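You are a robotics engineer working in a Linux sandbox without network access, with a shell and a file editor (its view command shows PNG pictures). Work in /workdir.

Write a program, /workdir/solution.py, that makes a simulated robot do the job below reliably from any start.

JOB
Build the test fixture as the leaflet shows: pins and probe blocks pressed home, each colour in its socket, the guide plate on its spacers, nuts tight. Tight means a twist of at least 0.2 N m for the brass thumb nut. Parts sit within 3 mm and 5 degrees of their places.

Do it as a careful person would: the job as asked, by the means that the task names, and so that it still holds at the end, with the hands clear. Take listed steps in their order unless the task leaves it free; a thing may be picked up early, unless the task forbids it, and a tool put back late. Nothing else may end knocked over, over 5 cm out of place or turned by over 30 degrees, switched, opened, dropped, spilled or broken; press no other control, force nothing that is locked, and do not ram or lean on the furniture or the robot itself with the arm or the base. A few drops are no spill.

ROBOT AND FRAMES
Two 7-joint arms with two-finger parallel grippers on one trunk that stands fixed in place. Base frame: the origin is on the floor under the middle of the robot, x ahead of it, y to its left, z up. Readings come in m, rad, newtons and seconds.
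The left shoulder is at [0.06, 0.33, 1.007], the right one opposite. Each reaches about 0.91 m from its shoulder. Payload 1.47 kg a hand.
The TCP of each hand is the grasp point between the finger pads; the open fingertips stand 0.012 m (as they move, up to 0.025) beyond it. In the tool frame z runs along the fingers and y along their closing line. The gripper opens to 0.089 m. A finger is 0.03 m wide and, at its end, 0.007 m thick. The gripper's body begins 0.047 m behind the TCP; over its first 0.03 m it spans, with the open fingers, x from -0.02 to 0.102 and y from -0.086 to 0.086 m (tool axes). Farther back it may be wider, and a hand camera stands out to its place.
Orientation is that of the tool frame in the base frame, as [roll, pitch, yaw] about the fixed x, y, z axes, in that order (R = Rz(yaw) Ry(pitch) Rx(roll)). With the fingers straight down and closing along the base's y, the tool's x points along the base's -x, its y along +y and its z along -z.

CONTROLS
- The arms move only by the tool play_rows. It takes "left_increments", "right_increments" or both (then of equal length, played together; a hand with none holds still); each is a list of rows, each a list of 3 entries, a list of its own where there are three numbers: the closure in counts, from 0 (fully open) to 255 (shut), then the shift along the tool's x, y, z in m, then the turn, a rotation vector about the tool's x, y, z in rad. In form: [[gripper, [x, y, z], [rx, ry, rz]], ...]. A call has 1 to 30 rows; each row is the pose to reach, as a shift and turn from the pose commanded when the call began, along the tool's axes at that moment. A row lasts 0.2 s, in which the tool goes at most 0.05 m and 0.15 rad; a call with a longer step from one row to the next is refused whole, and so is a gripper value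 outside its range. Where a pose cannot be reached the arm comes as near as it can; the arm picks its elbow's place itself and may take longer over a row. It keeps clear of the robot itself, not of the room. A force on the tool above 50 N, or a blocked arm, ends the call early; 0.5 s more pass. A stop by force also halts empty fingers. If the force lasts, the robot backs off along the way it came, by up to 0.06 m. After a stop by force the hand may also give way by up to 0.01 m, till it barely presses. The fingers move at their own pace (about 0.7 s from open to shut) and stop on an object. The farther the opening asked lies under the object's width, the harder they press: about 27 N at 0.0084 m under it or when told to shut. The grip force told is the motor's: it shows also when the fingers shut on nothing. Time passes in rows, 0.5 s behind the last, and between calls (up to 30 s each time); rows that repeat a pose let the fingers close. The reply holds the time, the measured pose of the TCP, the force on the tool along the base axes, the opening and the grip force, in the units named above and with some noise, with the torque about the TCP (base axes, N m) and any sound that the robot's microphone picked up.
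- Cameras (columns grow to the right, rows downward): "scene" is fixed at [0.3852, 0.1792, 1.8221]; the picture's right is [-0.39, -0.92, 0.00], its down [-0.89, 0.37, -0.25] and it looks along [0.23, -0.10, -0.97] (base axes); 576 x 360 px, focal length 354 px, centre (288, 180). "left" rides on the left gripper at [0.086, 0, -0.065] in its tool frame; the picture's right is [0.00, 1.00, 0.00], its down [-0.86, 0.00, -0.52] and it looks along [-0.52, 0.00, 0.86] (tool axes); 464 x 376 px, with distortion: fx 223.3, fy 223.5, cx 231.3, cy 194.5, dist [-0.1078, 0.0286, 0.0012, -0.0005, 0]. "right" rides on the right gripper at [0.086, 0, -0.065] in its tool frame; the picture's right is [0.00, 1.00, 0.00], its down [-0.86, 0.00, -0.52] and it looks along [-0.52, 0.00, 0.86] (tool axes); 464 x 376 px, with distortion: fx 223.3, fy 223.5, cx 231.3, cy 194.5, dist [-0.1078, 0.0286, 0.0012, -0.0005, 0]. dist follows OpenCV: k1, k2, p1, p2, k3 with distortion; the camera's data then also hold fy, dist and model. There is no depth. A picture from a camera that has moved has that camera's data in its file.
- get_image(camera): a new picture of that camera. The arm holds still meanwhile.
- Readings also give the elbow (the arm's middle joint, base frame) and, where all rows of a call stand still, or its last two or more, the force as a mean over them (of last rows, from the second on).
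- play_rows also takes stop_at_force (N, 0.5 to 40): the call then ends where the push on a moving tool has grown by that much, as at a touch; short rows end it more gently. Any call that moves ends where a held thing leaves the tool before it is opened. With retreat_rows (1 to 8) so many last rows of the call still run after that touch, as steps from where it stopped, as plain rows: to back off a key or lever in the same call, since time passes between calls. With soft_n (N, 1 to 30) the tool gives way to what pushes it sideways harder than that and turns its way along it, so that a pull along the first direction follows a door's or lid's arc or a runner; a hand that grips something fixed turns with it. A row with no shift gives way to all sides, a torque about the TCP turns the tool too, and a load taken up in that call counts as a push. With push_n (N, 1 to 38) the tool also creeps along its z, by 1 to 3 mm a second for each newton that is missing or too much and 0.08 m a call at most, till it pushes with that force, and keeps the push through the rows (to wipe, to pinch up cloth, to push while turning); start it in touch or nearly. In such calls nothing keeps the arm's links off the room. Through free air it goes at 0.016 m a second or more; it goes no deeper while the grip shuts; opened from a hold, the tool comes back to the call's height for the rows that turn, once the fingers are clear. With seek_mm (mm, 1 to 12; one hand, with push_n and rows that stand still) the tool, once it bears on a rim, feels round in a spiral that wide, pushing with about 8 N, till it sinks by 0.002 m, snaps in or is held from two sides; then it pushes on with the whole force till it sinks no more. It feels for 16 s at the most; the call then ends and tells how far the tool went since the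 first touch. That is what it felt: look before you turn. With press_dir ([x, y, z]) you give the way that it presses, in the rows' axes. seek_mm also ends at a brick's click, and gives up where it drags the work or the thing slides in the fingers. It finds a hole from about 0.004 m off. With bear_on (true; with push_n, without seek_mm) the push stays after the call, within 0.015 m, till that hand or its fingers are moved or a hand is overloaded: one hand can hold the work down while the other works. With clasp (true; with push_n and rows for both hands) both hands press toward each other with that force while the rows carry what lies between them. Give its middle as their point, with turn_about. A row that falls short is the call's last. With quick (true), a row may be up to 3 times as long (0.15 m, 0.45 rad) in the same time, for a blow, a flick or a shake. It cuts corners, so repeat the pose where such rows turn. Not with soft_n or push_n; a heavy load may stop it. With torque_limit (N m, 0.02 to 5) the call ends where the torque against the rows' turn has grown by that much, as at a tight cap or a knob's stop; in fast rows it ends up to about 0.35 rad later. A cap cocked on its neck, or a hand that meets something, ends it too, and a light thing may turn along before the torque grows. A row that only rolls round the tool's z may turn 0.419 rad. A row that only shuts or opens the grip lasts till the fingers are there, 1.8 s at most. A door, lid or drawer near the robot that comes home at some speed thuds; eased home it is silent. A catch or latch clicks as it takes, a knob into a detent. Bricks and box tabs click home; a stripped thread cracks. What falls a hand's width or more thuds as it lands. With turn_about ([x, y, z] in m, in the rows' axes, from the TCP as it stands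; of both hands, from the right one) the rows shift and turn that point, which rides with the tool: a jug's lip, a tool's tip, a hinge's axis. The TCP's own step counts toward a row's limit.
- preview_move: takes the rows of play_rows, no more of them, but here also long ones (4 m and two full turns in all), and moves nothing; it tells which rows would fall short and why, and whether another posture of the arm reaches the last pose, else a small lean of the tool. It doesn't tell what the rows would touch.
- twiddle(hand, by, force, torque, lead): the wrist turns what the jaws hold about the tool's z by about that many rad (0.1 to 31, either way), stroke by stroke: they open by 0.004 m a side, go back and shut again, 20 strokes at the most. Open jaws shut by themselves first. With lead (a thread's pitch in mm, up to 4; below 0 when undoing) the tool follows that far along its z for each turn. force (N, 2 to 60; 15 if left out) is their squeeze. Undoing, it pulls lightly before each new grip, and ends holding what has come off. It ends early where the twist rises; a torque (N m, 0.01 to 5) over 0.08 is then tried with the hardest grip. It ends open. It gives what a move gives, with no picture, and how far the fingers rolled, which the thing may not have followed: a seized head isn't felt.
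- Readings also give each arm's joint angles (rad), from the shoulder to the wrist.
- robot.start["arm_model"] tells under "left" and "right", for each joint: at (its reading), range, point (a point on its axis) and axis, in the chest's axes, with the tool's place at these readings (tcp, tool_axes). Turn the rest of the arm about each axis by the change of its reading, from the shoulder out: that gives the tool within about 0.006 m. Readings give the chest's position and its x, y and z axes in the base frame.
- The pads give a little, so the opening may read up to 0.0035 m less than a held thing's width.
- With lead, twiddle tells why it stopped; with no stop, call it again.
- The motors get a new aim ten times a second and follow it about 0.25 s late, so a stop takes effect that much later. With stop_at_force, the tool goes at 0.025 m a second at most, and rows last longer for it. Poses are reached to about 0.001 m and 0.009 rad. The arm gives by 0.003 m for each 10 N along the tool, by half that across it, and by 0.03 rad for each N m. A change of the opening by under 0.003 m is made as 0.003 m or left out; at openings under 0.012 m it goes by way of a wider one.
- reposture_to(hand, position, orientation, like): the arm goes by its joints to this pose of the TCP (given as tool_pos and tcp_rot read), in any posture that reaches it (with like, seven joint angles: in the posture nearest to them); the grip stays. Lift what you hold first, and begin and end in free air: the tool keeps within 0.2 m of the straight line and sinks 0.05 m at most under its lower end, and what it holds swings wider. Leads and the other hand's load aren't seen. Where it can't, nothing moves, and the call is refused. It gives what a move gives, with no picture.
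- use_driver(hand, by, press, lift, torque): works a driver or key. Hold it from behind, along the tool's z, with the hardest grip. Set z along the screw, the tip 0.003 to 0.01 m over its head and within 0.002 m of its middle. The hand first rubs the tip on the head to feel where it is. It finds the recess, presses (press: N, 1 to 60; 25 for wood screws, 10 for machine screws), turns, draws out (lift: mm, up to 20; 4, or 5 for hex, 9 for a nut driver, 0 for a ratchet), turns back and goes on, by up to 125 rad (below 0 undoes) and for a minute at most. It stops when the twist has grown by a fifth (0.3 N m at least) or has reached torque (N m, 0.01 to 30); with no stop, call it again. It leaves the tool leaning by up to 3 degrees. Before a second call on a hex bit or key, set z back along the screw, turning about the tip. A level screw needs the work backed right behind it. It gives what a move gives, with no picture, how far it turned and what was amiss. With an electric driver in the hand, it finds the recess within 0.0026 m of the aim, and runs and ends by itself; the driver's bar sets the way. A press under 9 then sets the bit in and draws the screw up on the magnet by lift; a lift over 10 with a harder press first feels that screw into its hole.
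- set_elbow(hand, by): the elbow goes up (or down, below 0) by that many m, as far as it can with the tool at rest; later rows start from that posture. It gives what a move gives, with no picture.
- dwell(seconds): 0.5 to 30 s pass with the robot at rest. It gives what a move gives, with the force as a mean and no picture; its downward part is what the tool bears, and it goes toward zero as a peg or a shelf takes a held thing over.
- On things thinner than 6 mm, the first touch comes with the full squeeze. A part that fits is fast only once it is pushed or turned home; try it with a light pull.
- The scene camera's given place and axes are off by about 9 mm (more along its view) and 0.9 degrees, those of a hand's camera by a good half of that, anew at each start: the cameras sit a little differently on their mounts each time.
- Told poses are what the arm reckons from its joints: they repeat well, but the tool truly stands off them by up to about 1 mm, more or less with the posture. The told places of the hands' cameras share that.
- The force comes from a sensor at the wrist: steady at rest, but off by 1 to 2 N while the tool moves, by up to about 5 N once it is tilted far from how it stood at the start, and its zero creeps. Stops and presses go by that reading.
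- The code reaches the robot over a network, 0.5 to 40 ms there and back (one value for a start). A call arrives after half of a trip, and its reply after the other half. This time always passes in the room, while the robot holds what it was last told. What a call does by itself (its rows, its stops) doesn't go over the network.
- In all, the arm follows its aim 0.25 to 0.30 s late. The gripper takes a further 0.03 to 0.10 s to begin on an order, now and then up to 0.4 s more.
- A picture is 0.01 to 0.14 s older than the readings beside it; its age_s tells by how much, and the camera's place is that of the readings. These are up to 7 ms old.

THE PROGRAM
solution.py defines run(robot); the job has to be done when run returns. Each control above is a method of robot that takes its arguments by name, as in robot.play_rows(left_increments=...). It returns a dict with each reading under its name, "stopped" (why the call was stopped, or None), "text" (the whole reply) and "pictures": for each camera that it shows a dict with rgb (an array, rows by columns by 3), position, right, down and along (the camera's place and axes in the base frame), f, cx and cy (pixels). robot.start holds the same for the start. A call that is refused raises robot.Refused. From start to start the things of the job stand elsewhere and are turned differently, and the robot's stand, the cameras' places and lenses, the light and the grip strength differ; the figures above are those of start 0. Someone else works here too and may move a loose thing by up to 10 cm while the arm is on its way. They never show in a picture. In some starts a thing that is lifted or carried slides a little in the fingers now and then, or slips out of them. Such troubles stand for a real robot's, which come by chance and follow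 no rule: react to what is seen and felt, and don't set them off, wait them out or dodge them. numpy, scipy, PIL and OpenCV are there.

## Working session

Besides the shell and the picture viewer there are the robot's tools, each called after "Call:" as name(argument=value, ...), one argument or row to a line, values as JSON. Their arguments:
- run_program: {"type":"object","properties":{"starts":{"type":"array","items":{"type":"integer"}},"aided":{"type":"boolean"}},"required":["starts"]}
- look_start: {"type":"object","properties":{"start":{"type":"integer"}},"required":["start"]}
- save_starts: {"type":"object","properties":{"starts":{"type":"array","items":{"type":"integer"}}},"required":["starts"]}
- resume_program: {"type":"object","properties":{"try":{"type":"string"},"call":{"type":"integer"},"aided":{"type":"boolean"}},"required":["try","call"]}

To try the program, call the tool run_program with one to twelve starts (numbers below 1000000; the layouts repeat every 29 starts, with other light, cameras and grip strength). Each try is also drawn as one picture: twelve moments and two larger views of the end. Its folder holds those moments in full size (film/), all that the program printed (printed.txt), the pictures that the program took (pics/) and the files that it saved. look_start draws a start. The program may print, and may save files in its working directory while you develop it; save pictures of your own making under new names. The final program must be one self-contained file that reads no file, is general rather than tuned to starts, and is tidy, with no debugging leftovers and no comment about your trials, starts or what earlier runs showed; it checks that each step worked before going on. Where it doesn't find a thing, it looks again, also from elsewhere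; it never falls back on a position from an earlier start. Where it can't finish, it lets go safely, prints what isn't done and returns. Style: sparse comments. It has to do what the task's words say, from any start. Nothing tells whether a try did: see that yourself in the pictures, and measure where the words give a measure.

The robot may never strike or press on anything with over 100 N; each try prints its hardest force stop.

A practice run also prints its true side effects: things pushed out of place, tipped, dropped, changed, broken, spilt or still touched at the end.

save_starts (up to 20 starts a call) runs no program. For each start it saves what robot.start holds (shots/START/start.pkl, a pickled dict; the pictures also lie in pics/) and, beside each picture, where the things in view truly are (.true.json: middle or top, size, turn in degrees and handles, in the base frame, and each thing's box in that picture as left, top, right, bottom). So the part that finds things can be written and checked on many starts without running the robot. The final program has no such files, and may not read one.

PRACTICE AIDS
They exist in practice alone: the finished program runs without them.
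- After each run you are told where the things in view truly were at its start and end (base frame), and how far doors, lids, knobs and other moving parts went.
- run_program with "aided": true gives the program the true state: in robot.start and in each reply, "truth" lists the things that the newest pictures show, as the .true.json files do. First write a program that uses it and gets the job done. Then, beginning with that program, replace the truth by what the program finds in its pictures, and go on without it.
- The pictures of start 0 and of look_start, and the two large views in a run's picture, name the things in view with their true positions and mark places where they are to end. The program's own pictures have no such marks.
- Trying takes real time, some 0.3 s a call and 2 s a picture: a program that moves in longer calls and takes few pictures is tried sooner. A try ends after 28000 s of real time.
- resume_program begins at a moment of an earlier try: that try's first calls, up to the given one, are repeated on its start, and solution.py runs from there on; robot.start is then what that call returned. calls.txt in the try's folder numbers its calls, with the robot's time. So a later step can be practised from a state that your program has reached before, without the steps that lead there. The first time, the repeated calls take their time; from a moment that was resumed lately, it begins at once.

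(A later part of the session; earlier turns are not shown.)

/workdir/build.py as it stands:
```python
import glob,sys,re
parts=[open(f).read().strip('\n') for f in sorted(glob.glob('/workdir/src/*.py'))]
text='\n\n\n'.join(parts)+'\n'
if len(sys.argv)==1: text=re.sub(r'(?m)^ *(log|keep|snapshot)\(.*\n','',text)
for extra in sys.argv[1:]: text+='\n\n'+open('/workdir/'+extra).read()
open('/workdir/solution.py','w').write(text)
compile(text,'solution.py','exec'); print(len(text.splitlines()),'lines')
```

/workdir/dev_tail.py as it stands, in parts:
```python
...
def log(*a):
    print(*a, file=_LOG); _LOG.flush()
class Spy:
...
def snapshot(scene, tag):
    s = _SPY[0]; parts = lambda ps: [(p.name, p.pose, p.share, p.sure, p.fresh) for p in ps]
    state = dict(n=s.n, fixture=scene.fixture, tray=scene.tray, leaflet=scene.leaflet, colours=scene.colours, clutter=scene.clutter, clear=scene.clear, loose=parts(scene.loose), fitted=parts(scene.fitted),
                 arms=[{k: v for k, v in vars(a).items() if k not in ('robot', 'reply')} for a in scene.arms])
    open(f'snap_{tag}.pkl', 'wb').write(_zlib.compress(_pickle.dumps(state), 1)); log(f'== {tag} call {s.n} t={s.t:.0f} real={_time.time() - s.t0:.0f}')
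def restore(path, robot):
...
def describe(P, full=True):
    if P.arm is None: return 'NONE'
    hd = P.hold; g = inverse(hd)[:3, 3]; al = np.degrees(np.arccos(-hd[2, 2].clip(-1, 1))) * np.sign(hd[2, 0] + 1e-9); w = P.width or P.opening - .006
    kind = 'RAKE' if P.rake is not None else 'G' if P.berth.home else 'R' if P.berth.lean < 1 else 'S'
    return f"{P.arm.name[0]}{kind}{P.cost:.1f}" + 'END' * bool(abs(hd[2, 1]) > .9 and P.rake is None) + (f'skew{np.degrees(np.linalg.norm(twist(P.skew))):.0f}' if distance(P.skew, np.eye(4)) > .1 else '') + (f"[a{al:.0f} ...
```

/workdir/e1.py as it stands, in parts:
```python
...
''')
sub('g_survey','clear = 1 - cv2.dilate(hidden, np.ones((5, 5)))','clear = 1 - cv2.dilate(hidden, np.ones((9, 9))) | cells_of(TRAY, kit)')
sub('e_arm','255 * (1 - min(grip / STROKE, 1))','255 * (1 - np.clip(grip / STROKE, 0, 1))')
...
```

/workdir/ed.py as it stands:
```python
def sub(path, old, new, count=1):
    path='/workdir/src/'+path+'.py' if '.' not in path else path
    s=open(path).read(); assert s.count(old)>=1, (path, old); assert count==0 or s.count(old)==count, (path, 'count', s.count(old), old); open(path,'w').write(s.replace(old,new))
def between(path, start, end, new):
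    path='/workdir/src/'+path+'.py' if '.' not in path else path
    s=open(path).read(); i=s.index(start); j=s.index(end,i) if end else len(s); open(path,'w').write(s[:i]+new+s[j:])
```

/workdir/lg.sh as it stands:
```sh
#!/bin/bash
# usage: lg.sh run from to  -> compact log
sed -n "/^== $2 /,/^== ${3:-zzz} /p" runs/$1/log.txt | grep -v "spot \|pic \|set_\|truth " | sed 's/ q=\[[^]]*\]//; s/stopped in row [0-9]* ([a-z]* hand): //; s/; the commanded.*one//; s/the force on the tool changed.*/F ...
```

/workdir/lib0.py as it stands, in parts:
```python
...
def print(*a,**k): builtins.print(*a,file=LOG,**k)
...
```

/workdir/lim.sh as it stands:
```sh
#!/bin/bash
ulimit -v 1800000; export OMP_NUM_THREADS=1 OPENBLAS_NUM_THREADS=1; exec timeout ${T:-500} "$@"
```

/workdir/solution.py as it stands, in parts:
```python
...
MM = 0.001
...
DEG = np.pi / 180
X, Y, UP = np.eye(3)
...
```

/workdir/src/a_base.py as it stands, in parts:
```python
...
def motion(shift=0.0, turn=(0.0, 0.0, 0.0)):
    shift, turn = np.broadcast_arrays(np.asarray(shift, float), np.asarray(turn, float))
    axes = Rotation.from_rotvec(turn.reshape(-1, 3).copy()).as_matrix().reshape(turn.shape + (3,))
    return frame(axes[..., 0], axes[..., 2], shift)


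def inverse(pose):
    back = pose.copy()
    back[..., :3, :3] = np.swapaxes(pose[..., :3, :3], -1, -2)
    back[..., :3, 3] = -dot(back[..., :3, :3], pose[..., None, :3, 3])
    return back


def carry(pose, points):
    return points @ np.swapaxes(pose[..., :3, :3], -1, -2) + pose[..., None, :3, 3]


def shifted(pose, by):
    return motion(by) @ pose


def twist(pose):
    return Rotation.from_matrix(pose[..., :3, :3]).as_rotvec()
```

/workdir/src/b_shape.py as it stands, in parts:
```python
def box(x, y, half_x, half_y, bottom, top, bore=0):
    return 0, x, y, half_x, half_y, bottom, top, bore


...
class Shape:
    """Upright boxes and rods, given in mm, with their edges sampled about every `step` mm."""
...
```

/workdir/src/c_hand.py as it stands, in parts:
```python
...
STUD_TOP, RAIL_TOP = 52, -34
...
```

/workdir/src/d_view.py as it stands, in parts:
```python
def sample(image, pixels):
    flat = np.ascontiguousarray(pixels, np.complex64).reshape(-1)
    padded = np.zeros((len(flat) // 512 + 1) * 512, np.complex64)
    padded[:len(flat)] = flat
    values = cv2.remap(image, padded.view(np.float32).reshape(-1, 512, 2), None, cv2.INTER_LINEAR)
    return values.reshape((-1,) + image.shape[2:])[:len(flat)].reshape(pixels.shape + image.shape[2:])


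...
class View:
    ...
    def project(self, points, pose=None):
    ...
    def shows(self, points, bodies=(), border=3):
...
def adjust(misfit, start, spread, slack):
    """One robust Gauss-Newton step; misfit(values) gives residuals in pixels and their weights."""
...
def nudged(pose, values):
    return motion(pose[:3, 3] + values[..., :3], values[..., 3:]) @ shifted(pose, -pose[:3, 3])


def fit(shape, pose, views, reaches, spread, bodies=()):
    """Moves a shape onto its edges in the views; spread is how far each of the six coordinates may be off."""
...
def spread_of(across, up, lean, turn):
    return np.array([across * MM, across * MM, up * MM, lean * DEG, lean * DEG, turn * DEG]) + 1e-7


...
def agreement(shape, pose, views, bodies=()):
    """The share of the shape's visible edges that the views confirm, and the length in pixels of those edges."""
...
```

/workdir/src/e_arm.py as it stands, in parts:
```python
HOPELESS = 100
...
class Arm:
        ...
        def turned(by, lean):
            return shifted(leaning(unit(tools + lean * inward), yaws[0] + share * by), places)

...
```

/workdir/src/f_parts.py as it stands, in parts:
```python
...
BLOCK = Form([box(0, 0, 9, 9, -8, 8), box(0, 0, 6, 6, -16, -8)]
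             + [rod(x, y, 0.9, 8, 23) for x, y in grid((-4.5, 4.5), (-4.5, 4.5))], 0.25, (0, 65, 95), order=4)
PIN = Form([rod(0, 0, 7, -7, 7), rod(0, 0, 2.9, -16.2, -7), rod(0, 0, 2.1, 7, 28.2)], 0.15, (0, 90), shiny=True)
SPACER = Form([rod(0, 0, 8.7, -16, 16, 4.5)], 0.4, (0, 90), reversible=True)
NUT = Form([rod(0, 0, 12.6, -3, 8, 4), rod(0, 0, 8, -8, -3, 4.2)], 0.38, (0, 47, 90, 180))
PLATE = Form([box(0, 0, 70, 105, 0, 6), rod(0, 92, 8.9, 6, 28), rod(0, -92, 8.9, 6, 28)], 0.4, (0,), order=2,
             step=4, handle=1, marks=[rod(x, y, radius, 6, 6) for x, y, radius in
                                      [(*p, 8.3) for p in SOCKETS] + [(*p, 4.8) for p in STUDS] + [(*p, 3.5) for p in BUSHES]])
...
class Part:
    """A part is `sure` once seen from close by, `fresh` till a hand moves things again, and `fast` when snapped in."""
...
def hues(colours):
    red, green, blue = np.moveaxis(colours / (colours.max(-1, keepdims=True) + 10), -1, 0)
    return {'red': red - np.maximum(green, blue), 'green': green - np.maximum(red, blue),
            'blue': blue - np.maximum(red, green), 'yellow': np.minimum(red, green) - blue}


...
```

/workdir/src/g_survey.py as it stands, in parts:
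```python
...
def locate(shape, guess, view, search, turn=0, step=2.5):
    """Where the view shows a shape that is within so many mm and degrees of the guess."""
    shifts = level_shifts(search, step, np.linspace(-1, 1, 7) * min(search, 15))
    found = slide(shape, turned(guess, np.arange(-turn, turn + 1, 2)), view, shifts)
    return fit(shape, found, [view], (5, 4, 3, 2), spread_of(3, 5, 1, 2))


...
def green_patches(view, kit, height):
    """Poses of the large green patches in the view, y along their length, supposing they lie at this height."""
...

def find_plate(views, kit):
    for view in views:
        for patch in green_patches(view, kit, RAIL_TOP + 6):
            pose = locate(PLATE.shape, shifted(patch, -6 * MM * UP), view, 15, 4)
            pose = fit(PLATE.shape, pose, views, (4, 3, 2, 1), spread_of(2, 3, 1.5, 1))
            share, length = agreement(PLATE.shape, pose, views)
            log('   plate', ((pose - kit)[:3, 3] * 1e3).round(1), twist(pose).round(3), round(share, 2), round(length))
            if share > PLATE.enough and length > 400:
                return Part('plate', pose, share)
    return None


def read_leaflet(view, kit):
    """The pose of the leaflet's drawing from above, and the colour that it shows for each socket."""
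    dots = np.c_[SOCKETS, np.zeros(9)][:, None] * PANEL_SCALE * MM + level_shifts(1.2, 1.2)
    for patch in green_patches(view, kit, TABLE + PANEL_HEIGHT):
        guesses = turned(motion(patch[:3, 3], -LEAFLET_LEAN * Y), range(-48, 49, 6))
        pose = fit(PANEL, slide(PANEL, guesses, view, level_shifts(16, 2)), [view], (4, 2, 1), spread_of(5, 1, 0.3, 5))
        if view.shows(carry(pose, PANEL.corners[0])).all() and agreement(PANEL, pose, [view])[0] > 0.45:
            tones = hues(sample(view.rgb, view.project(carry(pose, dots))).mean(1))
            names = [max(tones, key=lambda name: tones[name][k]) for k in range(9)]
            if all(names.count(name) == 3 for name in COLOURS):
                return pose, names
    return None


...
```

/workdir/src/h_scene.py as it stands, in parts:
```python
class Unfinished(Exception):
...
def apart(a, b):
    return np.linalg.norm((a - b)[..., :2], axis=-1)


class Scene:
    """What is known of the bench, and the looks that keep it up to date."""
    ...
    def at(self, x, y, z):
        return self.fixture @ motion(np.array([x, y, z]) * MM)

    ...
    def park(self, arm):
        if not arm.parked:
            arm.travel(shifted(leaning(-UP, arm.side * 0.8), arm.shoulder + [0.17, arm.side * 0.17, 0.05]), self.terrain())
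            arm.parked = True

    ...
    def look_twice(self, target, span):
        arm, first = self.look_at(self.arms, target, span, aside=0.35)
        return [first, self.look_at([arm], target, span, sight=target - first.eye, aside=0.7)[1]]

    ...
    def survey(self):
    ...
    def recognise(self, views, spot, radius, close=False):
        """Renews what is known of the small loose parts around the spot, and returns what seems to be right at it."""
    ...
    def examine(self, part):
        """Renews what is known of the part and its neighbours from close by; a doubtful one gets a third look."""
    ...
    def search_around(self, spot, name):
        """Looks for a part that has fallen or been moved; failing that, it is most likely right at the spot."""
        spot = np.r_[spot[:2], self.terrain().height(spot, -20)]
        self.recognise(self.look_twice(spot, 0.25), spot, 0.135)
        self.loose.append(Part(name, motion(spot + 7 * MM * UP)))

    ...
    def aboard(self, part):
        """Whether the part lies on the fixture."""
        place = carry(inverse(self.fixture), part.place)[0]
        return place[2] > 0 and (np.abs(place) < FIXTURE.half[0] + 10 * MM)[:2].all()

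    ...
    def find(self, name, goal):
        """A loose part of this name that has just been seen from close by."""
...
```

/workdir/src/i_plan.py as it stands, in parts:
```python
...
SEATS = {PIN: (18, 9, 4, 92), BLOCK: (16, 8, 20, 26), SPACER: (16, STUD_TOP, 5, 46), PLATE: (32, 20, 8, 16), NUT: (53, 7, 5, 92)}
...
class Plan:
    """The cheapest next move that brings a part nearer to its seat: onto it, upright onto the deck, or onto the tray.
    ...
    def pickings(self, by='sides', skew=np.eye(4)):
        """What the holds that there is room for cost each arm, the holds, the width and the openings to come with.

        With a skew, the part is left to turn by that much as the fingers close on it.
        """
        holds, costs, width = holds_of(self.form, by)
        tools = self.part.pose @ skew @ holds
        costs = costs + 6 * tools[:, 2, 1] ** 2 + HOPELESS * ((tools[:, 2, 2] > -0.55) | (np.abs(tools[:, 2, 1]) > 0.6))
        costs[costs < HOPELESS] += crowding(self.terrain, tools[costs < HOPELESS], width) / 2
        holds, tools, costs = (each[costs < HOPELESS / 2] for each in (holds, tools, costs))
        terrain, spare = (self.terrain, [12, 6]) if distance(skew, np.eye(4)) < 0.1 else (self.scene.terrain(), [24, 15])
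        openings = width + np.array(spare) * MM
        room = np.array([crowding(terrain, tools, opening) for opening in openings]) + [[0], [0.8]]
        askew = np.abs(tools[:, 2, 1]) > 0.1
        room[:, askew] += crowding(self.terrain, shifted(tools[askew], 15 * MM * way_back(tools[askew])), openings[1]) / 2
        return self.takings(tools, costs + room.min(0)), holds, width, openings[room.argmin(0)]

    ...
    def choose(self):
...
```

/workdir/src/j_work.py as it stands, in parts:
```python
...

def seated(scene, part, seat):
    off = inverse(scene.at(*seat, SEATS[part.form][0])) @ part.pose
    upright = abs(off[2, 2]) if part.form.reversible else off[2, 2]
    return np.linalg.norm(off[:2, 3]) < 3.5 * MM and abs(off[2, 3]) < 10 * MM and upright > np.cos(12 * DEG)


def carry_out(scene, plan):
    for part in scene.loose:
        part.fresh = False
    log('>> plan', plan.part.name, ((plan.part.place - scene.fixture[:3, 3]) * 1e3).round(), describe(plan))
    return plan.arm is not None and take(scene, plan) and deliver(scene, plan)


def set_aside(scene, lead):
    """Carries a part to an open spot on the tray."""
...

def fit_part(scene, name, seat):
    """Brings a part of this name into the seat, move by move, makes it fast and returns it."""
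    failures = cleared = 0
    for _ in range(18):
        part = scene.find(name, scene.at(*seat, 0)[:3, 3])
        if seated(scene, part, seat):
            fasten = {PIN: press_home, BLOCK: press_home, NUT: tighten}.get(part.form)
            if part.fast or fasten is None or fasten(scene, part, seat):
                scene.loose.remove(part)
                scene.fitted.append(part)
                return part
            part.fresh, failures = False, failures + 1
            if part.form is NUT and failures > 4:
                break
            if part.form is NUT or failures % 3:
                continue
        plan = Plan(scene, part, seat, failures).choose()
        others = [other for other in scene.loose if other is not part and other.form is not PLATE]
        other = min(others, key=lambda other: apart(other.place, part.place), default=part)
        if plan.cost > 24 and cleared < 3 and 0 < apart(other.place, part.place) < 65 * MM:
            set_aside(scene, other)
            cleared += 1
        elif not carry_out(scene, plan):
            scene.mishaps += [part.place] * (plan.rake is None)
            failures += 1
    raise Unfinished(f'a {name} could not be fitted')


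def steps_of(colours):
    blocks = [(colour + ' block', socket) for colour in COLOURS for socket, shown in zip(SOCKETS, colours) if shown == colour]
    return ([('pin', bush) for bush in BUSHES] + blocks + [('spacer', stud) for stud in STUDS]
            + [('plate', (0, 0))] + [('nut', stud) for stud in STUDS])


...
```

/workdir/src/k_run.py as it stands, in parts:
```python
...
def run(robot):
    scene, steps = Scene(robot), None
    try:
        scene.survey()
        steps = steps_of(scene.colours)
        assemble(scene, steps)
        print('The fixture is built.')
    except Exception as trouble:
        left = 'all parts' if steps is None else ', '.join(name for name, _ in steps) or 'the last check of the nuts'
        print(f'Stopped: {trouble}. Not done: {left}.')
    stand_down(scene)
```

```bash
cd /workdir && python3 - <<'EOF'
from ed import *
between('g_survey',"def find_plate(views, kit):","def read_leaflet(",'''def fit_rim(guess, views):
    """Moves the plate, however it leans, till its rim lies on that of the largest green patch in each view."""
    rim, depths, values = Shape([box(0, 0, 70, 105, 3, 3)], 8).edges.mean(1), [], np.zeros(6)
    for view in views:
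        green = cv2.morphologyEx(np.uint8(hues(view.rgb)['green'] > 0.08), cv2.MORPH_OPEN, np.ones((3, 3)))
        outlines = cv2.findContours(green, cv2.RETR_EXTERNAL, cv2.CHAIN_APPROX_SIMPLE)[0]
        patch = cv2.drawContours(0 * green, list(map(cv2.convexHull, sorted(outlines, key=cv2.contourArea)[-1:])), -1, 1, -1)
        depths.append((cv2.distanceTransform(patch, cv2.DIST_L2, 3) - cv2.distanceTransform(1 - patch, cv2.DIST_L2, 3)).clip(-99))

    def misfit(trial):
        points = carry(nudged(guess, trial), rim)
        return (np.concatenate([sample(depth, view.project(points)) for view, depth in zip(views, depths)]),
                np.concatenate([view.shows(points, border=6) for view in views]))
    for slack in (30, 30, 20, 20, 10, 10, 5, 5, 3, 3):
        values = adjust(misfit, values, spread_of(60, 60, 25, 25), slack)
    return nudged(guess, values)


def find_plate(views, kit):
    for view in views:
        for patch in green_patches(view, kit, RAIL_TOP + 6):
            guesses = locate(PLATE.shape, shifted(patch, -6 * MM * UP), view, 15, 4), fit_rim(patch, views)
            poses = [fit(PLATE.shape, guess, views, (4, 3, 2, 1), spread_of(2, 3, 1.5, 1)) for guess in guesses]
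            pose = max(poses, key=lambda pose: agreement(PLATE.shape, pose, views))
            share, length = agreement(PLATE.shape, pose, views)
            log('   plate', ((pose - kit)[:3, 3] * 1e3).round(1), (twist(pose) / DEG).round(1), round(share, 2), round(length))
            if share > PLATE.enough and length > 400:
                return Part('plate', pose, share)
    return None


''')
sub('h_scene',"""        self.recognise(self.look_twice(spot, 0.25), spot, 0.135)
        self.loose.append""","""        if name != 'plate':
            self.recognise(self.look_twice(spot, 0.25), spot, 0.135)
        self.loose.append""")
between('j_work',"def seated(","def carry_out(",'''def seated(scene, part, seat):
    off = inverse(scene.at(*seat, SEATS[part.form][0])) @ part.pose
    upright = abs(off[2, 2]) if part.form.reversible else off[2, 2]
    height, lean = {PLATE: (3, 2), SPACER: (4, 12)}.get(part.form, (10, 12))
    return np.linalg.norm(off[:2, 3]) < 3.5 * MM and abs(off[2, 3]) < height * MM and upright > np.cos(lean * DEG)


''')
between('j_work',"def fit_part(","def steps_of(",'''def fit_part(scene, name, seat):
    """Brings a part of this name into the seat, move by move, and makes it fast."""
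    failures = cleared = 0
    for _ in range(18):
        for lead in list(filter(scene.aboard, scene.loose)):
            if lead in scene.loose and not lead.sure:
                scene.examine(lead)
        part = scene.find(name, scene.at(*seat, 0)[:3, 3])
        if seated(scene, part, seat):
            fasten = {PIN: press_home, BLOCK: press_home, NUT: tighten}.get(part.form)
            if part.fast or fasten is None or fasten(scene, part, seat):
                scene.loose.remove(part)
                scene.fitted.append(part)
                return
            part.fresh, failures = False, failures + 1
            if part.form is NUT and failures > 4:
                break
            if part.form is NUT or failures % 3:
                continue
        plan = Plan(scene, part, seat, failures).choose()
        hindrances = [other for other in scene.loose if other is not part and other.form is not PLATE
                      and (scene.aboard(other) or plan.cost > 24 and apart(other.place, part.place) < 65 * MM)]
        if hindrances and cleared < 3:
            set_aside(scene, min(hindrances, key=lambda other: apart(other.place, part.place)))
            cleared += 1
        elif not carry_out(scene, plan):
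            scene.mishaps += [part.place] * (plan.rake is None)
            failures += 1
    raise Unfinished(f'a {name} could not be fitted')


''')
EOF
cat > dev_drop.py <<'EOF'
def run(robot):
    spy = Spy(robot); scene = Scene(spy); scene.survey()
    share = (abs(hash(tuple(robot.start['left_tool_pos']))) % 1000) / 1000
    share = 0.25 + 0.75 * share
    plain = Arm.play; state = {'n': 0}
    def play(self, poses, grips=None, **options):
        if len(self.load) and len(poses) > 6 and state['n'] < 2:
            state['n'] += 1
            k = int(len(poses) * (share if state['n'] == 1 else 1.25 - share)) or 1
            plain(self, poses[:k], **options)
            log('   TEST DROP', k, len(poses), ((self.pose - scene.fixture)[:3, 3] * 1e3).round())
            plain(self, [self.aim], [0.05]); plain(self, [shifted(self.aim, 30 * MM * UP)] * 2); plain(self, [self.aim], [0.008])
            return 'dropped'
        return plain(self, poses, grips, **options)
    Arm.play = play
    try:
        SEATS[PLATE] = (24, 28, 8, 16)
        snapshot(scene, 0)
        for k in range(4):
            part = scene.find('plate', scene.at(0, 0, 0)[:3, 3])
            log('   FOUND', ((part.pose - scene.fixture)[:3, 3] * 1e3).round(1), (twist(part.pose) / DEG).round(1), [t for t in spy.truth or [] if 'plate' in t['name']])
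            if carry_out(scene, Plan(scene, part, (0, 0), k // 2).choose()): break
        for arm in scene.arms: scene.park(arm)
    except Exception as e:
        log(_tb.format_exc()); print('FAILED', repr(e)[:200])
EOF
python3 build.py dev_tail.py dev_drop.py && python3 -c "import solution" && rm -f log.txt kept.pkl; K=5 ./lim.sh python3 q1.py v 11
```

```text
1970 lines
11 [ 0.69 -0.12] moves 9 cpu 6 mem 188
   aside blue block [109. 114.] lR13.1skew20[a-80 x4 d-2]
   pin [-13, -153]->(20, 70): rR5.4[a-100 x8 d2] lG2.3[a86 x-25 d2]
   pin [-126, -338]->(-20, -70): rG3.5[a90 x-24 d1]
   blue block [-140, -75]->(40, 42): lS6.0[a70 x-4 d1] rG1.4[a5 x-4 d5]
   blue block [-67, -157]->(40, -42): rS5.2[a80 x-4 d3] rG0.5[a5 x-0 d5]
   blue block [-57, -360]->(0, 0): rS4.3[a80 x-4 d4] rG0.2[a0 x-0 d5]
```

Call:
run_program(
  starts=[1,2,3,4,5,6],
  aided=true,
)

```text
start 1: the program ran to its end; ended at 238 s after 152 calls; force stops 0; side effects: none; picture: runs/036_start1/film.png
truly, at the start (base frame, m): green guide plate middle [0.7, 0.136, 0.784], turned -90.0 degrees; white spacer middle [0.548, 0.264, 0.766], turned 0.0 degrees; white spacer middle [0.523, 0.11, 0.774], turned 144.0 degrees; white spacer middle [0.52, -0.225, 0.774], turned 43.0 degrees; white spacer middle [0.538, -0.036, 0.774], turned 18.0 degrees; blue probe block middle [0.447, -0.412, 0.76], turned 160.0 degrees; red probe block middle [0.673, -0.48, 0.767], turned 91.0 degrees; blue probe block middle [0.669, -0.266, 0.767], turned -38.0 degrees; yellow probe block middle [0.577, -0.387, 0.767], turned 28.0 degrees; blue probe block middle [0.671, -0.332, 0.767], turned -179.0 degrees; red probe block middle [0.446, -0.274, 0.759], turned 147.0 degrees; red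 probe block middle [0.576, -0.503, 0.759], turned 10.0 degrees; yellow probe block middle [0.576, -0.428, 0.767], turned 151.0 degrees; yellow probe block middle [0.469, -0.159, 0.767], turned 179.0 degrees; tooling pin middle [0.745, -0.469, 0.765], turned 165.0 degrees; tooling pin middle [0.756, -0.243, 0.765], turned 142.0 degrees
truly, at the end (base frame, m): green guide plate middle [0.645, -0.12, 0.828], turned -90.0 degrees; white spacer middle [0.548, 0.264, 0.766], turned 0.0 degrees; white spacer middle [0.523, 0.11, 0.774], turned 144.0 degrees; white spacer middle [0.52, -0.225, 0.774], turned 43.0 degrees; white spacer middle [0.538, -0.036, 0.774], turned 18.0 degrees; blue probe block middle [0.447, -0.412, 0.76], turned 160.0 degrees; red probe block middle [0.673, -0.48, 0.767], turned 92.0 degrees; blue probe block middle [0.669, -0.266, 0.767], turned -38.0 degrees; yellow probe block middle [0.577, -0.387, 0.767], turned 28.0 degrees; blue probe block middle [0.671, -0.332, 0.767], turned -179.0 degrees; red probe block middle [0.446, -0.274, 0.759], turned 147.0 degrees; red probe block middle [0.576, -0.503, 0.759], turned 10.0 degrees; yellow probe block middle [0.576, -0.428, 0.767], turned 152.0 degrees; yellow probe block middle [0.469, -0.159, 0.767], turned -178.0 degrees; tooling pin middle [0.744, -0.469, 0.765], turned 176.0 degrees; tooling pin middle [0.755, -0.242, 0.765], turned 149.0 degrees

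start 2: the program ran to its end; ended at 214 s after 135 calls; force stops 0; side effects: none; picture: runs/036_start2/film.png
truly, at the start (base frame, m): green guide plate middle [0.75, 0.286, 0.784], turned -90.0 degrees; white spacer middle [0.645, 0.394, 0.774], turned -109.0 degrees; white spacer middle [0.588, 0.06, 0.774], turned 89.0 degrees; white spacer middle [0.587, 0.142, 0.774], turned -132.0 degrees; white spacer middle [0.565, 0.332, 0.774], turned 100.0 degrees; blue probe block middle [0.64, -0.265, 0.767], turned 42.0 degrees; red probe block middle [0.631, -0.158, 0.767], turned -14.0 degrees; blue probe block middle [0.554, -0.312, 0.767], turned 30.0 degrees; yellow probe block middle [0.579, -0.151, 0.767], turned -70.0 degrees; blue probe block middle [0.647, -0.325, 0.767], turned -56.0 degrees; red probe block middle [0.84, -0.141, 0.766], turned 5.0 degrees; red probe block middle [0.665, -0.183, 0.767], turned -164.0 degrees; yellow probe block middle [0.575, -0.072, 0.767], turned -11.0 degrees; yellow probe block middle [0.579, -0.22, 0.767], turned -175.0 degrees; tooling pin middle [0.816, -0.22, 0.765], turned -39.0 degrees; tooling pin middle [0.534, -0.028, 0.765], turned -1.0 degrees
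truly, at the end (base frame, m): green guide plate middle [0.695, 0.03, 0.828], turned -90.0 degrees; white spacer middle [0.645, 0.394, 0.774], turned -109.0 degrees; white spacer middle [0.588, 0.06, 0.774], turned 89.0 degrees; white spacer middle [0.587, 0.142, 0.774], turned -132.0 degrees; white spacer middle [0.565, 0.332, 0.774], turned 100.0 degrees; blue probe block middle [0.64, -0.265, 0.767], turned 42.0 degrees; red probe block middle [0.631, -0.158, 0.767], turned -15.0 degrees; blue probe block middle [0.554, -0.312, 0.767], turned 30.0 degrees; yellow probe block middle [0.579, -0.151, 0.767], turned -70.0 degrees; blue probe block middle [0.647, -0.325, 0.767], turned -56.0 degrees; red probe block middle [0.84, -0.141, 0.766], turned 5.0 degrees; red probe block middle [0.665, -0.183, 0.767], turned -164.0 degrees; yellow probe block middle [0.575, -0.072, 0.767], turned -11.0 degrees; yellow probe block middle [0.579, -0.22, 0.767], turned -174.0 degrees; tooling pin middle [0.816, -0.22, 0.765], turned -39.0 degrees; tooling pin middle [0.534, -0.028, 0.765], turned -1.0 degrees

start 3: the program ran to its end; ended at 243 s after 150 calls; force stops 0; side effects: none; picture: runs/036_start3/film.png
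truly, at the start (base frame, m): green guide plate middle [0.65, 0.186, 0.784], turned -90.0 degrees; white spacer middle [0.421, 0.296, 0.774], turned -85.0 degrees; white spacer middle [0.719, 0.044, 0.774], turned -126.0 degrees; white spacer middle [0.446, 0.257, 0.774], turned -14.0 degrees; white spacer middle [0.444, 0.099, 0.774], turned 179.0 degrees; blue probe block middle [0.479, -0.053, 0.767], turned -2.0 degrees; red probe block middle [0.49, -0.246, 0.767], turned 110.0 degrees; blue probe block middle [0.73, -0.208, 0.767], turned -102.0 degrees; yellow probe block middle [0.553, 0.077, 0.767], turned 77.0 degrees; blue probe block middle [0.397, -0.189, 0.762], turned 176.0 degrees; red probe block middle [0.501, -0.417, 0.767], turned 111.0 degrees; red probe block middle [0.694, -0.238, 0.767], turned -14.0 degrees; yellow probe block middle [0.724, -0.295, 0.767], turned 130.0 degrees; yellow probe block middle [0.756, -0.402, 0.759], turned -40.0 degrees; tooling pin middle [0.389, -0.223, 0.757], turned -6.0 degrees; tooling pin middle [0.555, -0.439, 0.765], turned 79.0 degrees
truly, at the end (base frame, m): green guide plate middle [0.596, -0.069, 0.828], turned -90.0 degrees; white spacer middle [0.421, 0.296, 0.774], turned -85.0 degrees; white spacer middle [0.719, 0.044, 0.774], turned -126.0 degrees; white spacer middle [0.446, 0.257, 0.774], turned -14.0 degrees; white spacer middle [0.444, 0.099, 0.774], turned 179.0 degrees; blue probe block middle [0.479, -0.053, 0.767], turned -3.0 degrees; red probe block middle [0.49, -0.246, 0.767], turned 111.0 degrees; blue probe block middle [0.73, -0.208, 0.767], turned -103.0 degrees; yellow probe block middle [0.553, 0.077, 0.767], turned 78.0 degrees; blue probe block middle [0.397, -0.189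, 0.762], turned 176.0 degrees; red probe block middle [0.501, -0.417, 0.767], turned 112.0 degrees; red probe block middle [0.694, -0.238, 0.767], turned -15.0 degrees; yellow probe block middle [0.724, -0.295, 0.767], turned 130.0 degrees; yellow probe block middle [0.756, -0.402, 0.759], turned -40.0 degrees; tooling pin middle [0.389, -0.223, 0.757], turned -6.0 degrees; tooling pin middle [0.555, -0.438, 0.765], turned 87.0 degrees

start 4: the program ran to its end; ended at 263 s after 173 calls; force stops 0; side effects: none; picture: runs/036_start4/film.png
truly, at the start (base frame, m): green guide plate middle [0.6, 0.186, 0.784], turned -90.0 degrees; white spacer middle [0.43, 0.186, 0.774], turned -78.0 degrees; white spacer middle [0.46, 0.321, 0.766], turned -111.0 degrees; white spacer middle [0.657, -0.027, 0.774], turned -34.0 degrees; white spacer middle [0.423, 0.271, 0.774], turned -126.0 degrees; blue probe block middle [0.373, -0.138, 0.767], turned 133.0 degrees; red probe block middle [0.631, -0.422, 0.767], turned 142.0 degrees; blue probe block middle [0.549, -0.433, 0.767], turned -140.0 degrees; yellow probe block middle [0.671, -0.236, 0.767], turned -36.0 degrees; blue probe block middle [0.589, -0.423, 0.767], turned 37.0 degrees; red probe block middle [0.422, -0.272, 0.767], turned 60.0 degrees; red probe block middle [0.61, -0.265, 0.767], turned 95.0 degrees; yellow probe block middle [0.401, -0.212, 0.767], turned -135.0 degrees; yellow probe block middle [0.667, -0.277, 0.767], turned 60.0 degrees; tooling pin middle [0.486, -0.304, 0.765], turned 159.0 degrees; tooling pin middle [0.552, -0.226, 0.765], turned 66.0 degrees
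truly, at the end (base frame, m): green guide plate middle [0.575, 0.077, 0.834], turned -89.0 degrees; white spacer middle [0.43, 0.186, 0.774], turned -78.0 degrees; white spacer middle [0.46, 0.321, 0.766], turned -111.0 degrees; white spacer middle [0.657, -0.027, 0.774], turned -34.0 degrees; white spacer middle [0.423, 0.271, 0.774], turned -126.0 degrees; blue probe block middle [0.373, -0.138, 0.767], turned 133.0 degrees; red probe block middle [0.631, -0.422, 0.767], turned 142.0 degrees; blue probe block middle [0.549, -0.433, 0.767], turned -140.0 degrees; yellow probe block middle [0.671, -0.236, 0.767], turned -37.0 degrees; blue probe block middle [0.589, -0.423, 0.767], turned 37.0 degrees; red probe block middle [0.422, -0.272, 0.767], turned 60.0 degrees; red probe block middle [0.61, -0.265, 0.767], turned 96.0 degrees; yellow probe block middle [0.401, -0.212, 0.767], turned -135.0 degrees; yellow probe block middle [0.667, -0.277, 0.767], turned 60.0 degrees; tooling pin middle [0.486, -0.304, 0.765], turned 159.0 degrees; tooling pin middle [0.552, -0.226, 0.765], turned 66.0 degrees

start 5: the program ran to its end; ended at 254 s after 158 calls; force stops 0; side effects: none; picture: runs/036_start5/film.png
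truly, at the start (base frame, m): green guide plate middle [0.6, 0.086, 0.784], turned -90.0 degrees; white spacer middle [0.459, 0.211, 0.766], turned 150.0 degrees; white spacer middle [0.461, 0.064, 0.774], turned 178.0 degrees; white spacer middle [0.374, 0.079, 0.774], turned -61.0 degrees; white spacer middle [0.353, 0.212, 0.766], turned 145.0 degrees; blue probe block middle [0.689, -0.381, 0.767], turned 0.0 degrees; red probe block middle [0.426, -0.211, 0.767], turned 122.0 degrees; blue probe block middle [0.585, -0.455, 0.767], turned -4.0 degrees; yellow probe block middle [0.659, -0.117, 0.767], turned 122.0 degrees; blue probe block middle [0.405, -0.357, 0.767], turned -1.0 degrees; red probe block middle [0.524, -0.528, 0.767], turned -152.0 degrees; red probe block middle [0.664, -0.333, 0.767], turned 105.0 degrees; yellow probe block middle [0.651, -0.223, 0.767], turned -28.0 degrees; yellow probe block middle [0.404, -0.462, 0.767], turned 103.0 degrees; tooling pin middle [0.447, -0.306, 0.765], turned 134.0 degrees; tooling pin middle [0.486, -0.351, 0.765], turned 119.0 degrees
truly, at the end (base frame, m): green guide plate middle [0.546, -0.169, 0.828], turned -90.0 degrees; white spacer middle [0.459, 0.211, 0.766], turned 150.0 degrees; white spacer middle [0.461, 0.064, 0.774], turned 178.0 degrees; white spacer middle [0.374, 0.079, 0.774], turned -61.0 degrees; white spacer middle [0.353, 0.212, 0.766], turned 145.0 degrees; blue probe block middle [0.689, -0.381, 0.767], turned 0.0 degrees; red probe block middle [0.426, -0.211, 0.767], turned 122.0 degrees; blue probe block middle [0.585, -0.455, 0.767], turned -5.0 degrees; yellow probe block middle [0.659, -0.117, 0.767], turned 123.0 degrees; blue probe block middle [0.405, -0.357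, 0.767], turned -2.0 degrees; red probe block middle [0.524, -0.528, 0.767], turned -152.0 degrees; red probe block middle [0.664, -0.333, 0.767], turned 105.0 degrees; yellow probe block middle [0.651, -0.223, 0.767], turned -28.0 degrees; yellow probe block middle [0.404, -0.462, 0.767], turned 103.0 degrees; tooling pin middle [0.447, -0.306, 0.765], turned 134.0 degrees; tooling pin middle [0.486, -0.351, 0.765], turned 119.0 degrees

start 6: the program ran to its end; ended at 205 s after 124 calls; force stops 0; side effects: none; picture: runs/036_start6/film.png
truly, at the start (base frame, m): green guide plate middle [0.7, 0.186, 0.784], turned -90.0 degrees; white spacer middle [0.499, -0.055, 0.774], turned 48.0 degrees; white spacer middle [0.537, 0.187, 0.774], turned 94.0 degrees; white spacer middle [0.444, 0.031, 0.766], turned 139.0 degrees; white spacer middle [0.549, -0.209, 0.774], turned -109.0 degrees; blue probe block middle [0.765, -0.163, 0.767], turned -49.0 degrees; red probe block middle [0.48, -0.103, 0.767], turned -114.0 degrees; blue probe block middle [0.64, -0.463, 0.759], turned -104.0 degrees; yellow probe block middle [0.697, -0.41, 0.767], turned -46.0 degrees; blue probe block middle [0.577, -0.34, 0.767], turned -77.0 degrees; red probe block middle [0.773, -0.429, 0.767], turned -89.0 degrees; red probe block middle [0.45, -0.376, 0.762], turned 149.0 degrees; yellow probe block middle [0.801, -0.093, 0.759], turned 5.0 degrees; yellow probe block middle [0.713, -0.369, 0.767], turned -111.0 degrees; tooling pin middle [0.638, -0.315, 0.765], turned -180.0 degrees; tooling pin middle [0.748, -0.068, 0.765], turned 107.0 degrees
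truly, at the end (base frame, m): green guide plate middle [0.683, 0.071, 0.837], turned -90.0 degrees; white spacer middle [0.499, -0.055, 0.774], turned 48.0 degrees; white spacer middle [0.537, 0.187, 0.774], turned 93.0 degrees; white spacer middle [0.444, 0.031, 0.766], turned 139.0 degrees; white spacer middle [0.549, -0.209, 0.774], turned -109.0 degrees; blue probe block middle [0.765, -0.163, 0.767], turned -49.0 degrees; red probe block middle [0.48, -0.103, 0.767], turned -114.0 degrees; blue probe block middle [0.64, -0.463, 0.759], turned -104.0 degrees; yellow probe block middle [0.697, -0.41, 0.767], turned -46.0 degrees; blue probe block middle [0.577, -0.34, 0.767], turned -77.0 degrees; red probe block middle [0.773, -0.429, 0.767], turned -89.0 degrees; red probe block middle [0.45, -0.376, 0.762], turned 149.0 degrees; yellow probe block middle [0.801, -0.093, 0.759], turned 5.0 degrees; yellow probe block middle [0.713, -0.369, 0.767], turned -111.0 degrees; tooling pin middle [0.638, -0.315, 0.765], turned -180.0 degrees; tooling pin middle [0.748, -0.068, 0.765], turned 107.0 degrees
```

```bash
cd /workdir; for s in 1 2 3 4 5 6; do echo "-- $s"; W=260 ./lg.sh 036_start$s 0 | grep -v "confirm\|approach\|fixture\|lowered" | sed "s/'name.*'centre'://; s/'size.*'tilt'//" | cut -c1-150; done
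```

```text
-- 1
== 0 call 89 t=130 real=353
   plate [ 54.9 256.6 -33.5] [   0.    -0.  -179.9] 0.81 2805
   FOUND [ 54.6 256.5 -33.6] [   0.    -0.  -179.9] [{ [0.7, 0.136, 0.784], : 0, 'foot_top_z': [0.77, 0.799]}]
>> plan plate [ 55. 257. -34.] lG0.8[a0 x-0 d-8]
   TEST DROP 4 11 [ 48. 312.  97.]
   plate [ 49.5 228.6 -34.2] [ -0.   -9.8 179.6] 0.86 2866
   FOUND [ 49.2 228.6 -34.3] [ -0.   -9.8 179.6] [{ [0.694, 0.107, 0.784], : 6, 'foot_top_z': [0.758, 0.81]}]
>> plan plate [ 49. 229. -34.] lG0.2[a0 x-0 d-8]
   TEST DROP 10 12 [ 1. 99. 99.]
   plate [ 0.5  7.5 52. ] [  0.1   0.  179.9] 0.87 3182
   FOUND [ 0.2  7.5 51.9] [  0.1   0.  179.9] [{ [0.645, -0.112, 0.87], : 0, 'foot_top_z': [0.856, 0.885]}]
>> plan plate [ 0.  7. 52.] lG0.8[a0 x8 d-8]
   in hand [ 0.3  0.3 -0.3] [ 0.7 -1.2 -0.1] 0.73
   pressed -6.7 [-0.1 -0.1] 0
-- 2
== 0 call 71 t=101 real=277
   plate [ 55.4 256.1 -33.6] [   0.1   -0.  -179.9] 0.83 2780
   FOUND [ 55.  256.1 -34.1] [   0.1   -0.  -179.9] [{ [0.75, 0.286, 0.784], : 0, 'foot_top_z': [0.77, 0.799]}]
>> plan plate [ 55. 256. -34.] lG0.8[a0 x-0 d-8]
   TEST DROP 6 11 [ 31. 235.  97.]
   plate [ 34.2 171.7   7.6] [  0.2  47.3 173.4] 0.8 3000
   FOUND [ 33.8 171.7   7.1] [  0.2  47.3 173.4] [{ [0.729, 0.209, 0.824], : 30, 'foot_top_z': [0.758, 0.889]}]
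>> plan plate [ 34. 172.   7.] lG2.7[a10 x1 d-11]
   TEST DROP 6 11 [  2. -28. 125.]
   plate [18.  50.4 10.3] [  0.5  -1.5 175.1] 0.85 2668
   FOUND [17.5 50.4  9.8] [  0.5  -1.5 175.1] [{ [0.713, 0.08, 0.828], : 1, 'foot_top_z': [0.812, 0.845]}]
>> plan plate [18. 50. 10.] lG1.3[a10 x5 d-11]
   in hand [ 0.1 -1.  -0.1] [-1.6 -2.4 -0. ] 0.63
   pressed -6.0 [ 0.8 -0.1] 0
-- 3
== 0 call 85 t=131 real=347
   plate [ 55.2 256.  -33.7] [  -0.2   -0.1 -180. ] 0.87 2835
   FOUND [ 54.9 255.9 -33.9] [  -0.2   -0.1 -180. ] [{ [0.65, 0.186, 0.784], : 0, 'foot_top_z': [0.77, 0.799]}]
>> plan plate [ 55. 256. -34.] lG0.8[a0 x-0 d-8]
   TEST DROP 4 11 [ 48. 315.  97.]
   plate [ 49.2 229.1 -33.7] [ -0.2 -10.2 179.3] 0.77 2874
   FOUND [ 49.  229.1 -33.9] [ -0.2 -10.2 179.3] [{ [0.644, 0.158, 0.784], : 6, 'foot_top_z': [0.758, 0.81]}]
>> plan plate [ 49. 229. -34.] lG0.2[a0 x-0 d-8]
   TEST DROP 9 12 [  7. 120. 101.]
   plate [ 5.9 33.3 36.9] [  0.4 -23.5 177.9] 0.78 3275
   FOUND [ 5.6 33.2 36.7] [  0.4 -23.5 177.9] [{ [0.601, -0.04, 0.855], : 15, 'foot_top_z': [0.814, 0.896]}]
>> plan plate [ 6. 33. 37.] lG1.9[a0 x4 d-8]
   in hand [-0.4  0.2 -0.2] [ 0.6 -0.2 -0.2] 0.74
   pressed -6.0 [0.5 0.6] 0
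-- 4
== 0 call 83 t=125 real=346
   plate [ 55.  256.  -33.2] [  -0.3    0.1 -179.9] 0.84 2827
   FOUND [ 54.7 256.1 -33.2] [  -0.3    0.1 -179.9] [{ [0.6, 0.186, 0.784], : 0, 'foot_top_z': [0.77, 0.799]}]
>> plan plate [ 55. 256. -33.] lG0.8[a0 x-0 d-8]
   TEST DROP 7 11 [ 22. 197.  97.]
   plate [  5.2 150.3 -56.5] [-12.4 -15.6  93.7] 0.18 2524
   plate [ 30.4 138.   18.7] [   0.5  -58.  -169.4] 0.8 2648
   FOUND [ 30.2 138.   18.6] [   0.5  -58.  -169.4] [{ [0.575, 0.077, 0.834], : 38, 'foot_top_z': [0.758, 0.909]}]
>> plan plate [ 30. 138.  19.] NONE
   plate [ 13.8 146.4 -25.4] [-21.4 -25.7  82.8] 0.19 2428
   plate [ 59.1 147.7 -34.5] [-1.1 -1.4 90.6] 0.19 2333
   plate [152.7 183.5 -65.5] [ 55.4  51.7 149.8] 0.13 1706
   plate [ 19.6 162.8  -9.7] [-32.5   7.1  74.3] 0.06 7961
   plate [276.9 166.1 -45.9] [  1.    0.7 175.6] 0.2 3275
   plate [ 30.6 137.9  18.4] [   0.7  -57.8 -169.5] 0.8 7312
   plate [ 30.4 138.1  18.7] [-37.8  -0.3   1. ] 0.82 3019
   FOUND [ 30.1 138.1  18.6] [-37.8  -0.3   1. ] [{ [0.575, 0.077, 0.834], : 38, 'foot_top_z': [0.758, 0.909]}]
>> plan plate [ 30. 138.  19.] NONE
   plate [-14.1 119.5 -52.6] [ 0.1 -1.2 85.9] 0.09 2186
   plate [ 30.2 138.2  18.8] [-37.8  -0.3   1.1] 0.82 2752
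   FOUND [ 30.  138.2  18.8] [-37.8  -0.3   1.1] [{ [0.575, 0.077, 0.834], : 38, 'foot_top_z': [0.758, 0.909]}]
>> plan plate [ 30. 138.  19.] NONE
-- 5
== 0 call 90 t=132 real=346
   plate [ 56.1 256.2 -33.6] [ -0.8  -0.4 180. ] 0.81 2785
   FOUND [ 55.6 255.9 -34. ] [ -0.8  -0.4 180. ] [{ [0.6, 0.086, 0.784], : 0, 'foot_top_z': [0.77, 0.799]}]
>> plan plate [ 56. 256. -34.] lG0.8[a0 x-0 d-8]
   TEST DROP 9 11 [  8. 121.  98.]
   plate [ 7.6 33.3 37.2] [  0.2 -23.4 178.3] 0.84 3304
   FOUND [ 7.2 33.  36.8] [  0.2 -23.4 178.3] [{ [0.552, -0.141, 0.855], : 15, 'foot_top_z': [0.814, 0.896]}]
>> plan plate [ 7. 33. 37.] lG0.5[a0 x-0 d-8]
   TEST DROP 3 8 [  4. 102. 138.]
   plate [ 4.2 34.3 37.1] [  0.1 -23.5 178.3] 0.83 2908
   FOUND [ 3.7 33.9 36.7] [  0.1 -23.5 178.3] [{ [0.549, -0.14, 0.855], : 15, 'foot_top_z': [0.814, 0.896]}]
>> plan plate [ 4. 34. 37.] lG1.5[a-5 x-7 d-10]
   in hand [-0.5  0.4 -0.4] [0.8 0.4 0.1] 0.74
   pressed -6.0 [0.9 0.4] 0
-- 6
== 0 call 82 t=120 real=346
   plate [ 55.4 255.9 -33.8] [  -0.1    0.1 -180. ] 0.88 2955
   FOUND [ 55.  256.  -34.1] [  -0.1    0.1 -180. ] [{ [0.7, 0.186, 0.784], : 0, 'foot_top_z': [0.77, 0.799]}]
>> plan plate [ 55. 256. -34.] lG0.8[a0 x-0 d-8]
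   TEST DROP 7 11 [ 23. 199.  97.]
   plate [ 38.2 131.   22.2] [  0.2  61.6 168.7] 0.74 2827
   FOUND [ 37.9 131.1  21.9] [  0.2  61.6 168.7] [{ [0.683, 0.071, 0.837], : 40, 'foot_top_z': [0.758, 0.915]}]
>> plan plate [ 38. 131.  22.] NONE
   plate [ 61.8 126.5 -31.9] [-0.  -0.9 87.2] 0.11 2481
   plate [ 38.4 130.9  21.9] [  0.1  61.6 168.7] 0.79 2825
   FOUND [ 38.1 131.   21.6] [  0.1  61.6 168.7] [{ [0.683, 0.071, 0.837], : 40, 'foot_top_z': [0.758, 0.915]}]
>> plan plate [ 38. 131.  22.] NONE
   plate [ 38.4 131.1  22. ] [  0.1  61.7 168.7] 0.8 2825
   FOUND [ 38.1 131.2  21.7] [  0.1  61.7 168.7] [{ [0.683, 0.071, 0.837], : 40, 'foot_top_z': [0.758, 0.915]}]
>> plan plate [ 38. 131.  22.] NONE
```

View /workdir/runs/036_start4/film.png

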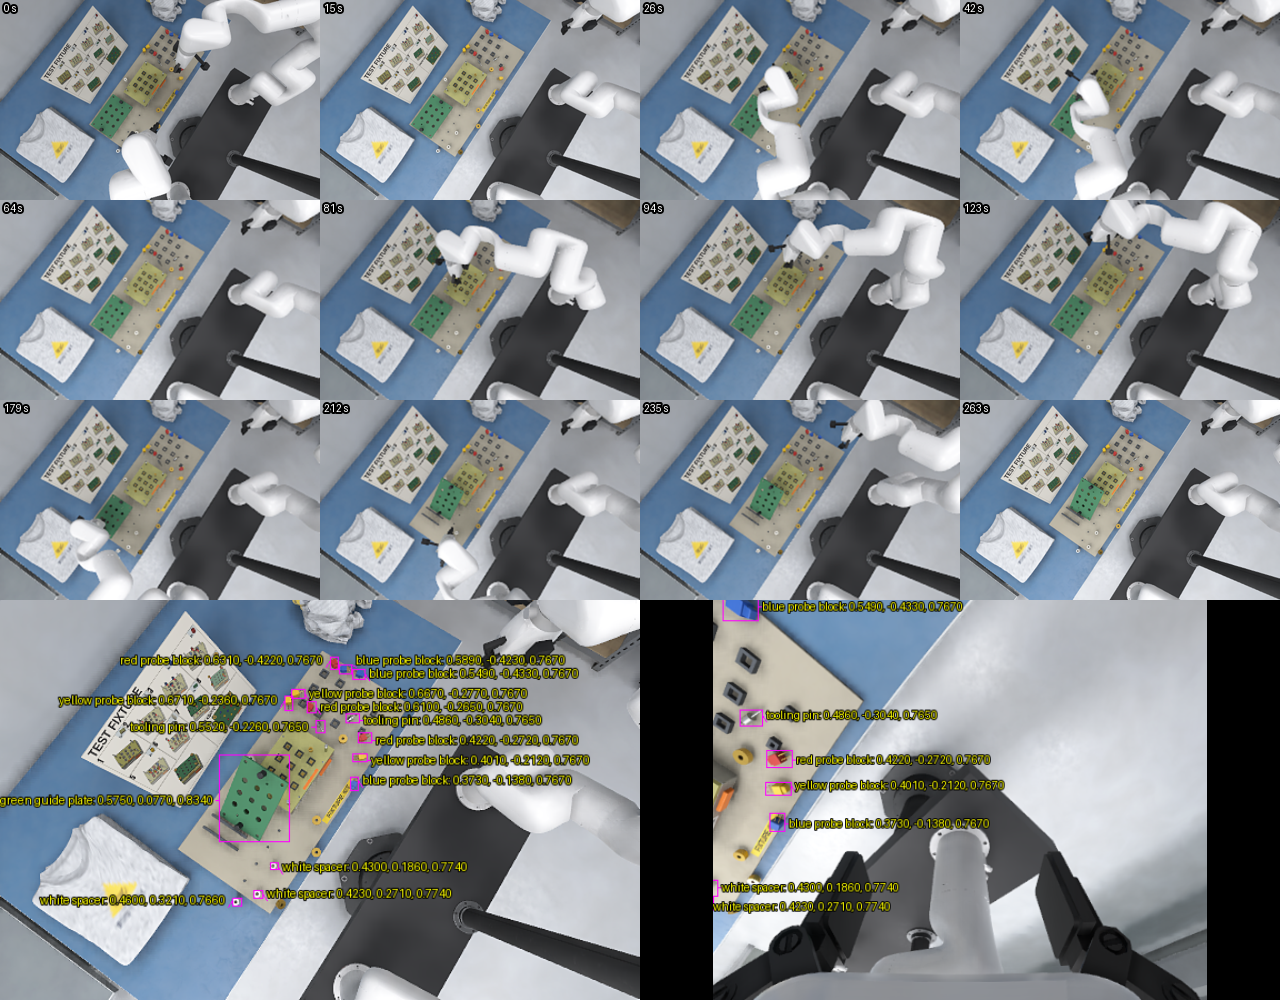

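```bash
cd /workdir && python3 - <<'EOF'
from ed import *
sub('i_plan',"""        costs = costs + 6 * tools[:, 2, 1] ** 2 + HOPELESS * ((tools[:, 2, 2] > -0.55) | (np.abs(tools[:, 2, 1]) > 0.6))
""","""        slope, steepest = np.abs(tools[:, 2, 1]), 0.8 if self.form is PLATE else 0.6
        costs = costs + 6 * slope ** 2 + HOPELESS * ((tools[:, 2, 2] > -0.55) | (slope > steepest))
""")
sub('g_survey',"""            guesses = locate(PLATE.shape, shifted(patch, -6 * MM * UP), view, 15, 4), fit_rim(patch, views)
""","""            guesses = [locate(PLATE.shape, shifted(patch, -6 * MM * UP), view, 15, 4)]
            guesses += [fit_rim(guess, views) for guess in turned(patch, (0, 90))]
""")
EOF
cat > q5.py <<'EOF'
from dv import *
for s,pos,tw in ((4,[30.2,138,18.6],[.5,-58,-169.4]),(6,[37.9,131.1,21.9],[.2,61.6,168.7]),(2,[33.8,171.7,7.1],[.2,47.3,173.4])):
    sc=restore(f'runs/036_start{s}/snap_0.pkl',None)
    p=[p for p in sc.loose if p.name=='plate'][0]; p.pose=motion(sc.fixture[:3,3]+np.array(pos)*MM,np.array(tw)*DEG)
    P=Plan(sc,p,(0,0)).choose(); print(s,describe(P), P.arm and ((p.pose@P.hold)[:3,3]-sc.fixture[:3,3])*1e3)
EOF
./lim.sh python3 q5.py
```

```text
4 rG3.0[a10 x-3 d-10] [ 27.98  86.54 102.43]
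6 lG4.6[a0 x-0 d-8] [ 37.51  82.01 106.42]
2 lG3.5[a10 x1 d-11] [ 26.24 110.51  84.41]
```

```bash
cd /workdir && python3 - <<'EOF'
from ed import *
sub('k_run',"""    except Exception as trouble:
""","""    except Exception as trouble:
        log(_tb.format_exc())
""")
EOF
cat > dev_run.py <<'EOF'
_run = run
def run(robot):
    spy = Spy(robot); _run(spy)
    print('t', round(spy.t), 'real', round(_time.time() - spy.t0), 'cpu', round(_time.process_time()))
EOF
python3 build.py dev_tail.py dev_run.py && python3 -c "import solution" && rm -f log.txt kept.pkl
```

```text
1952 lines
```

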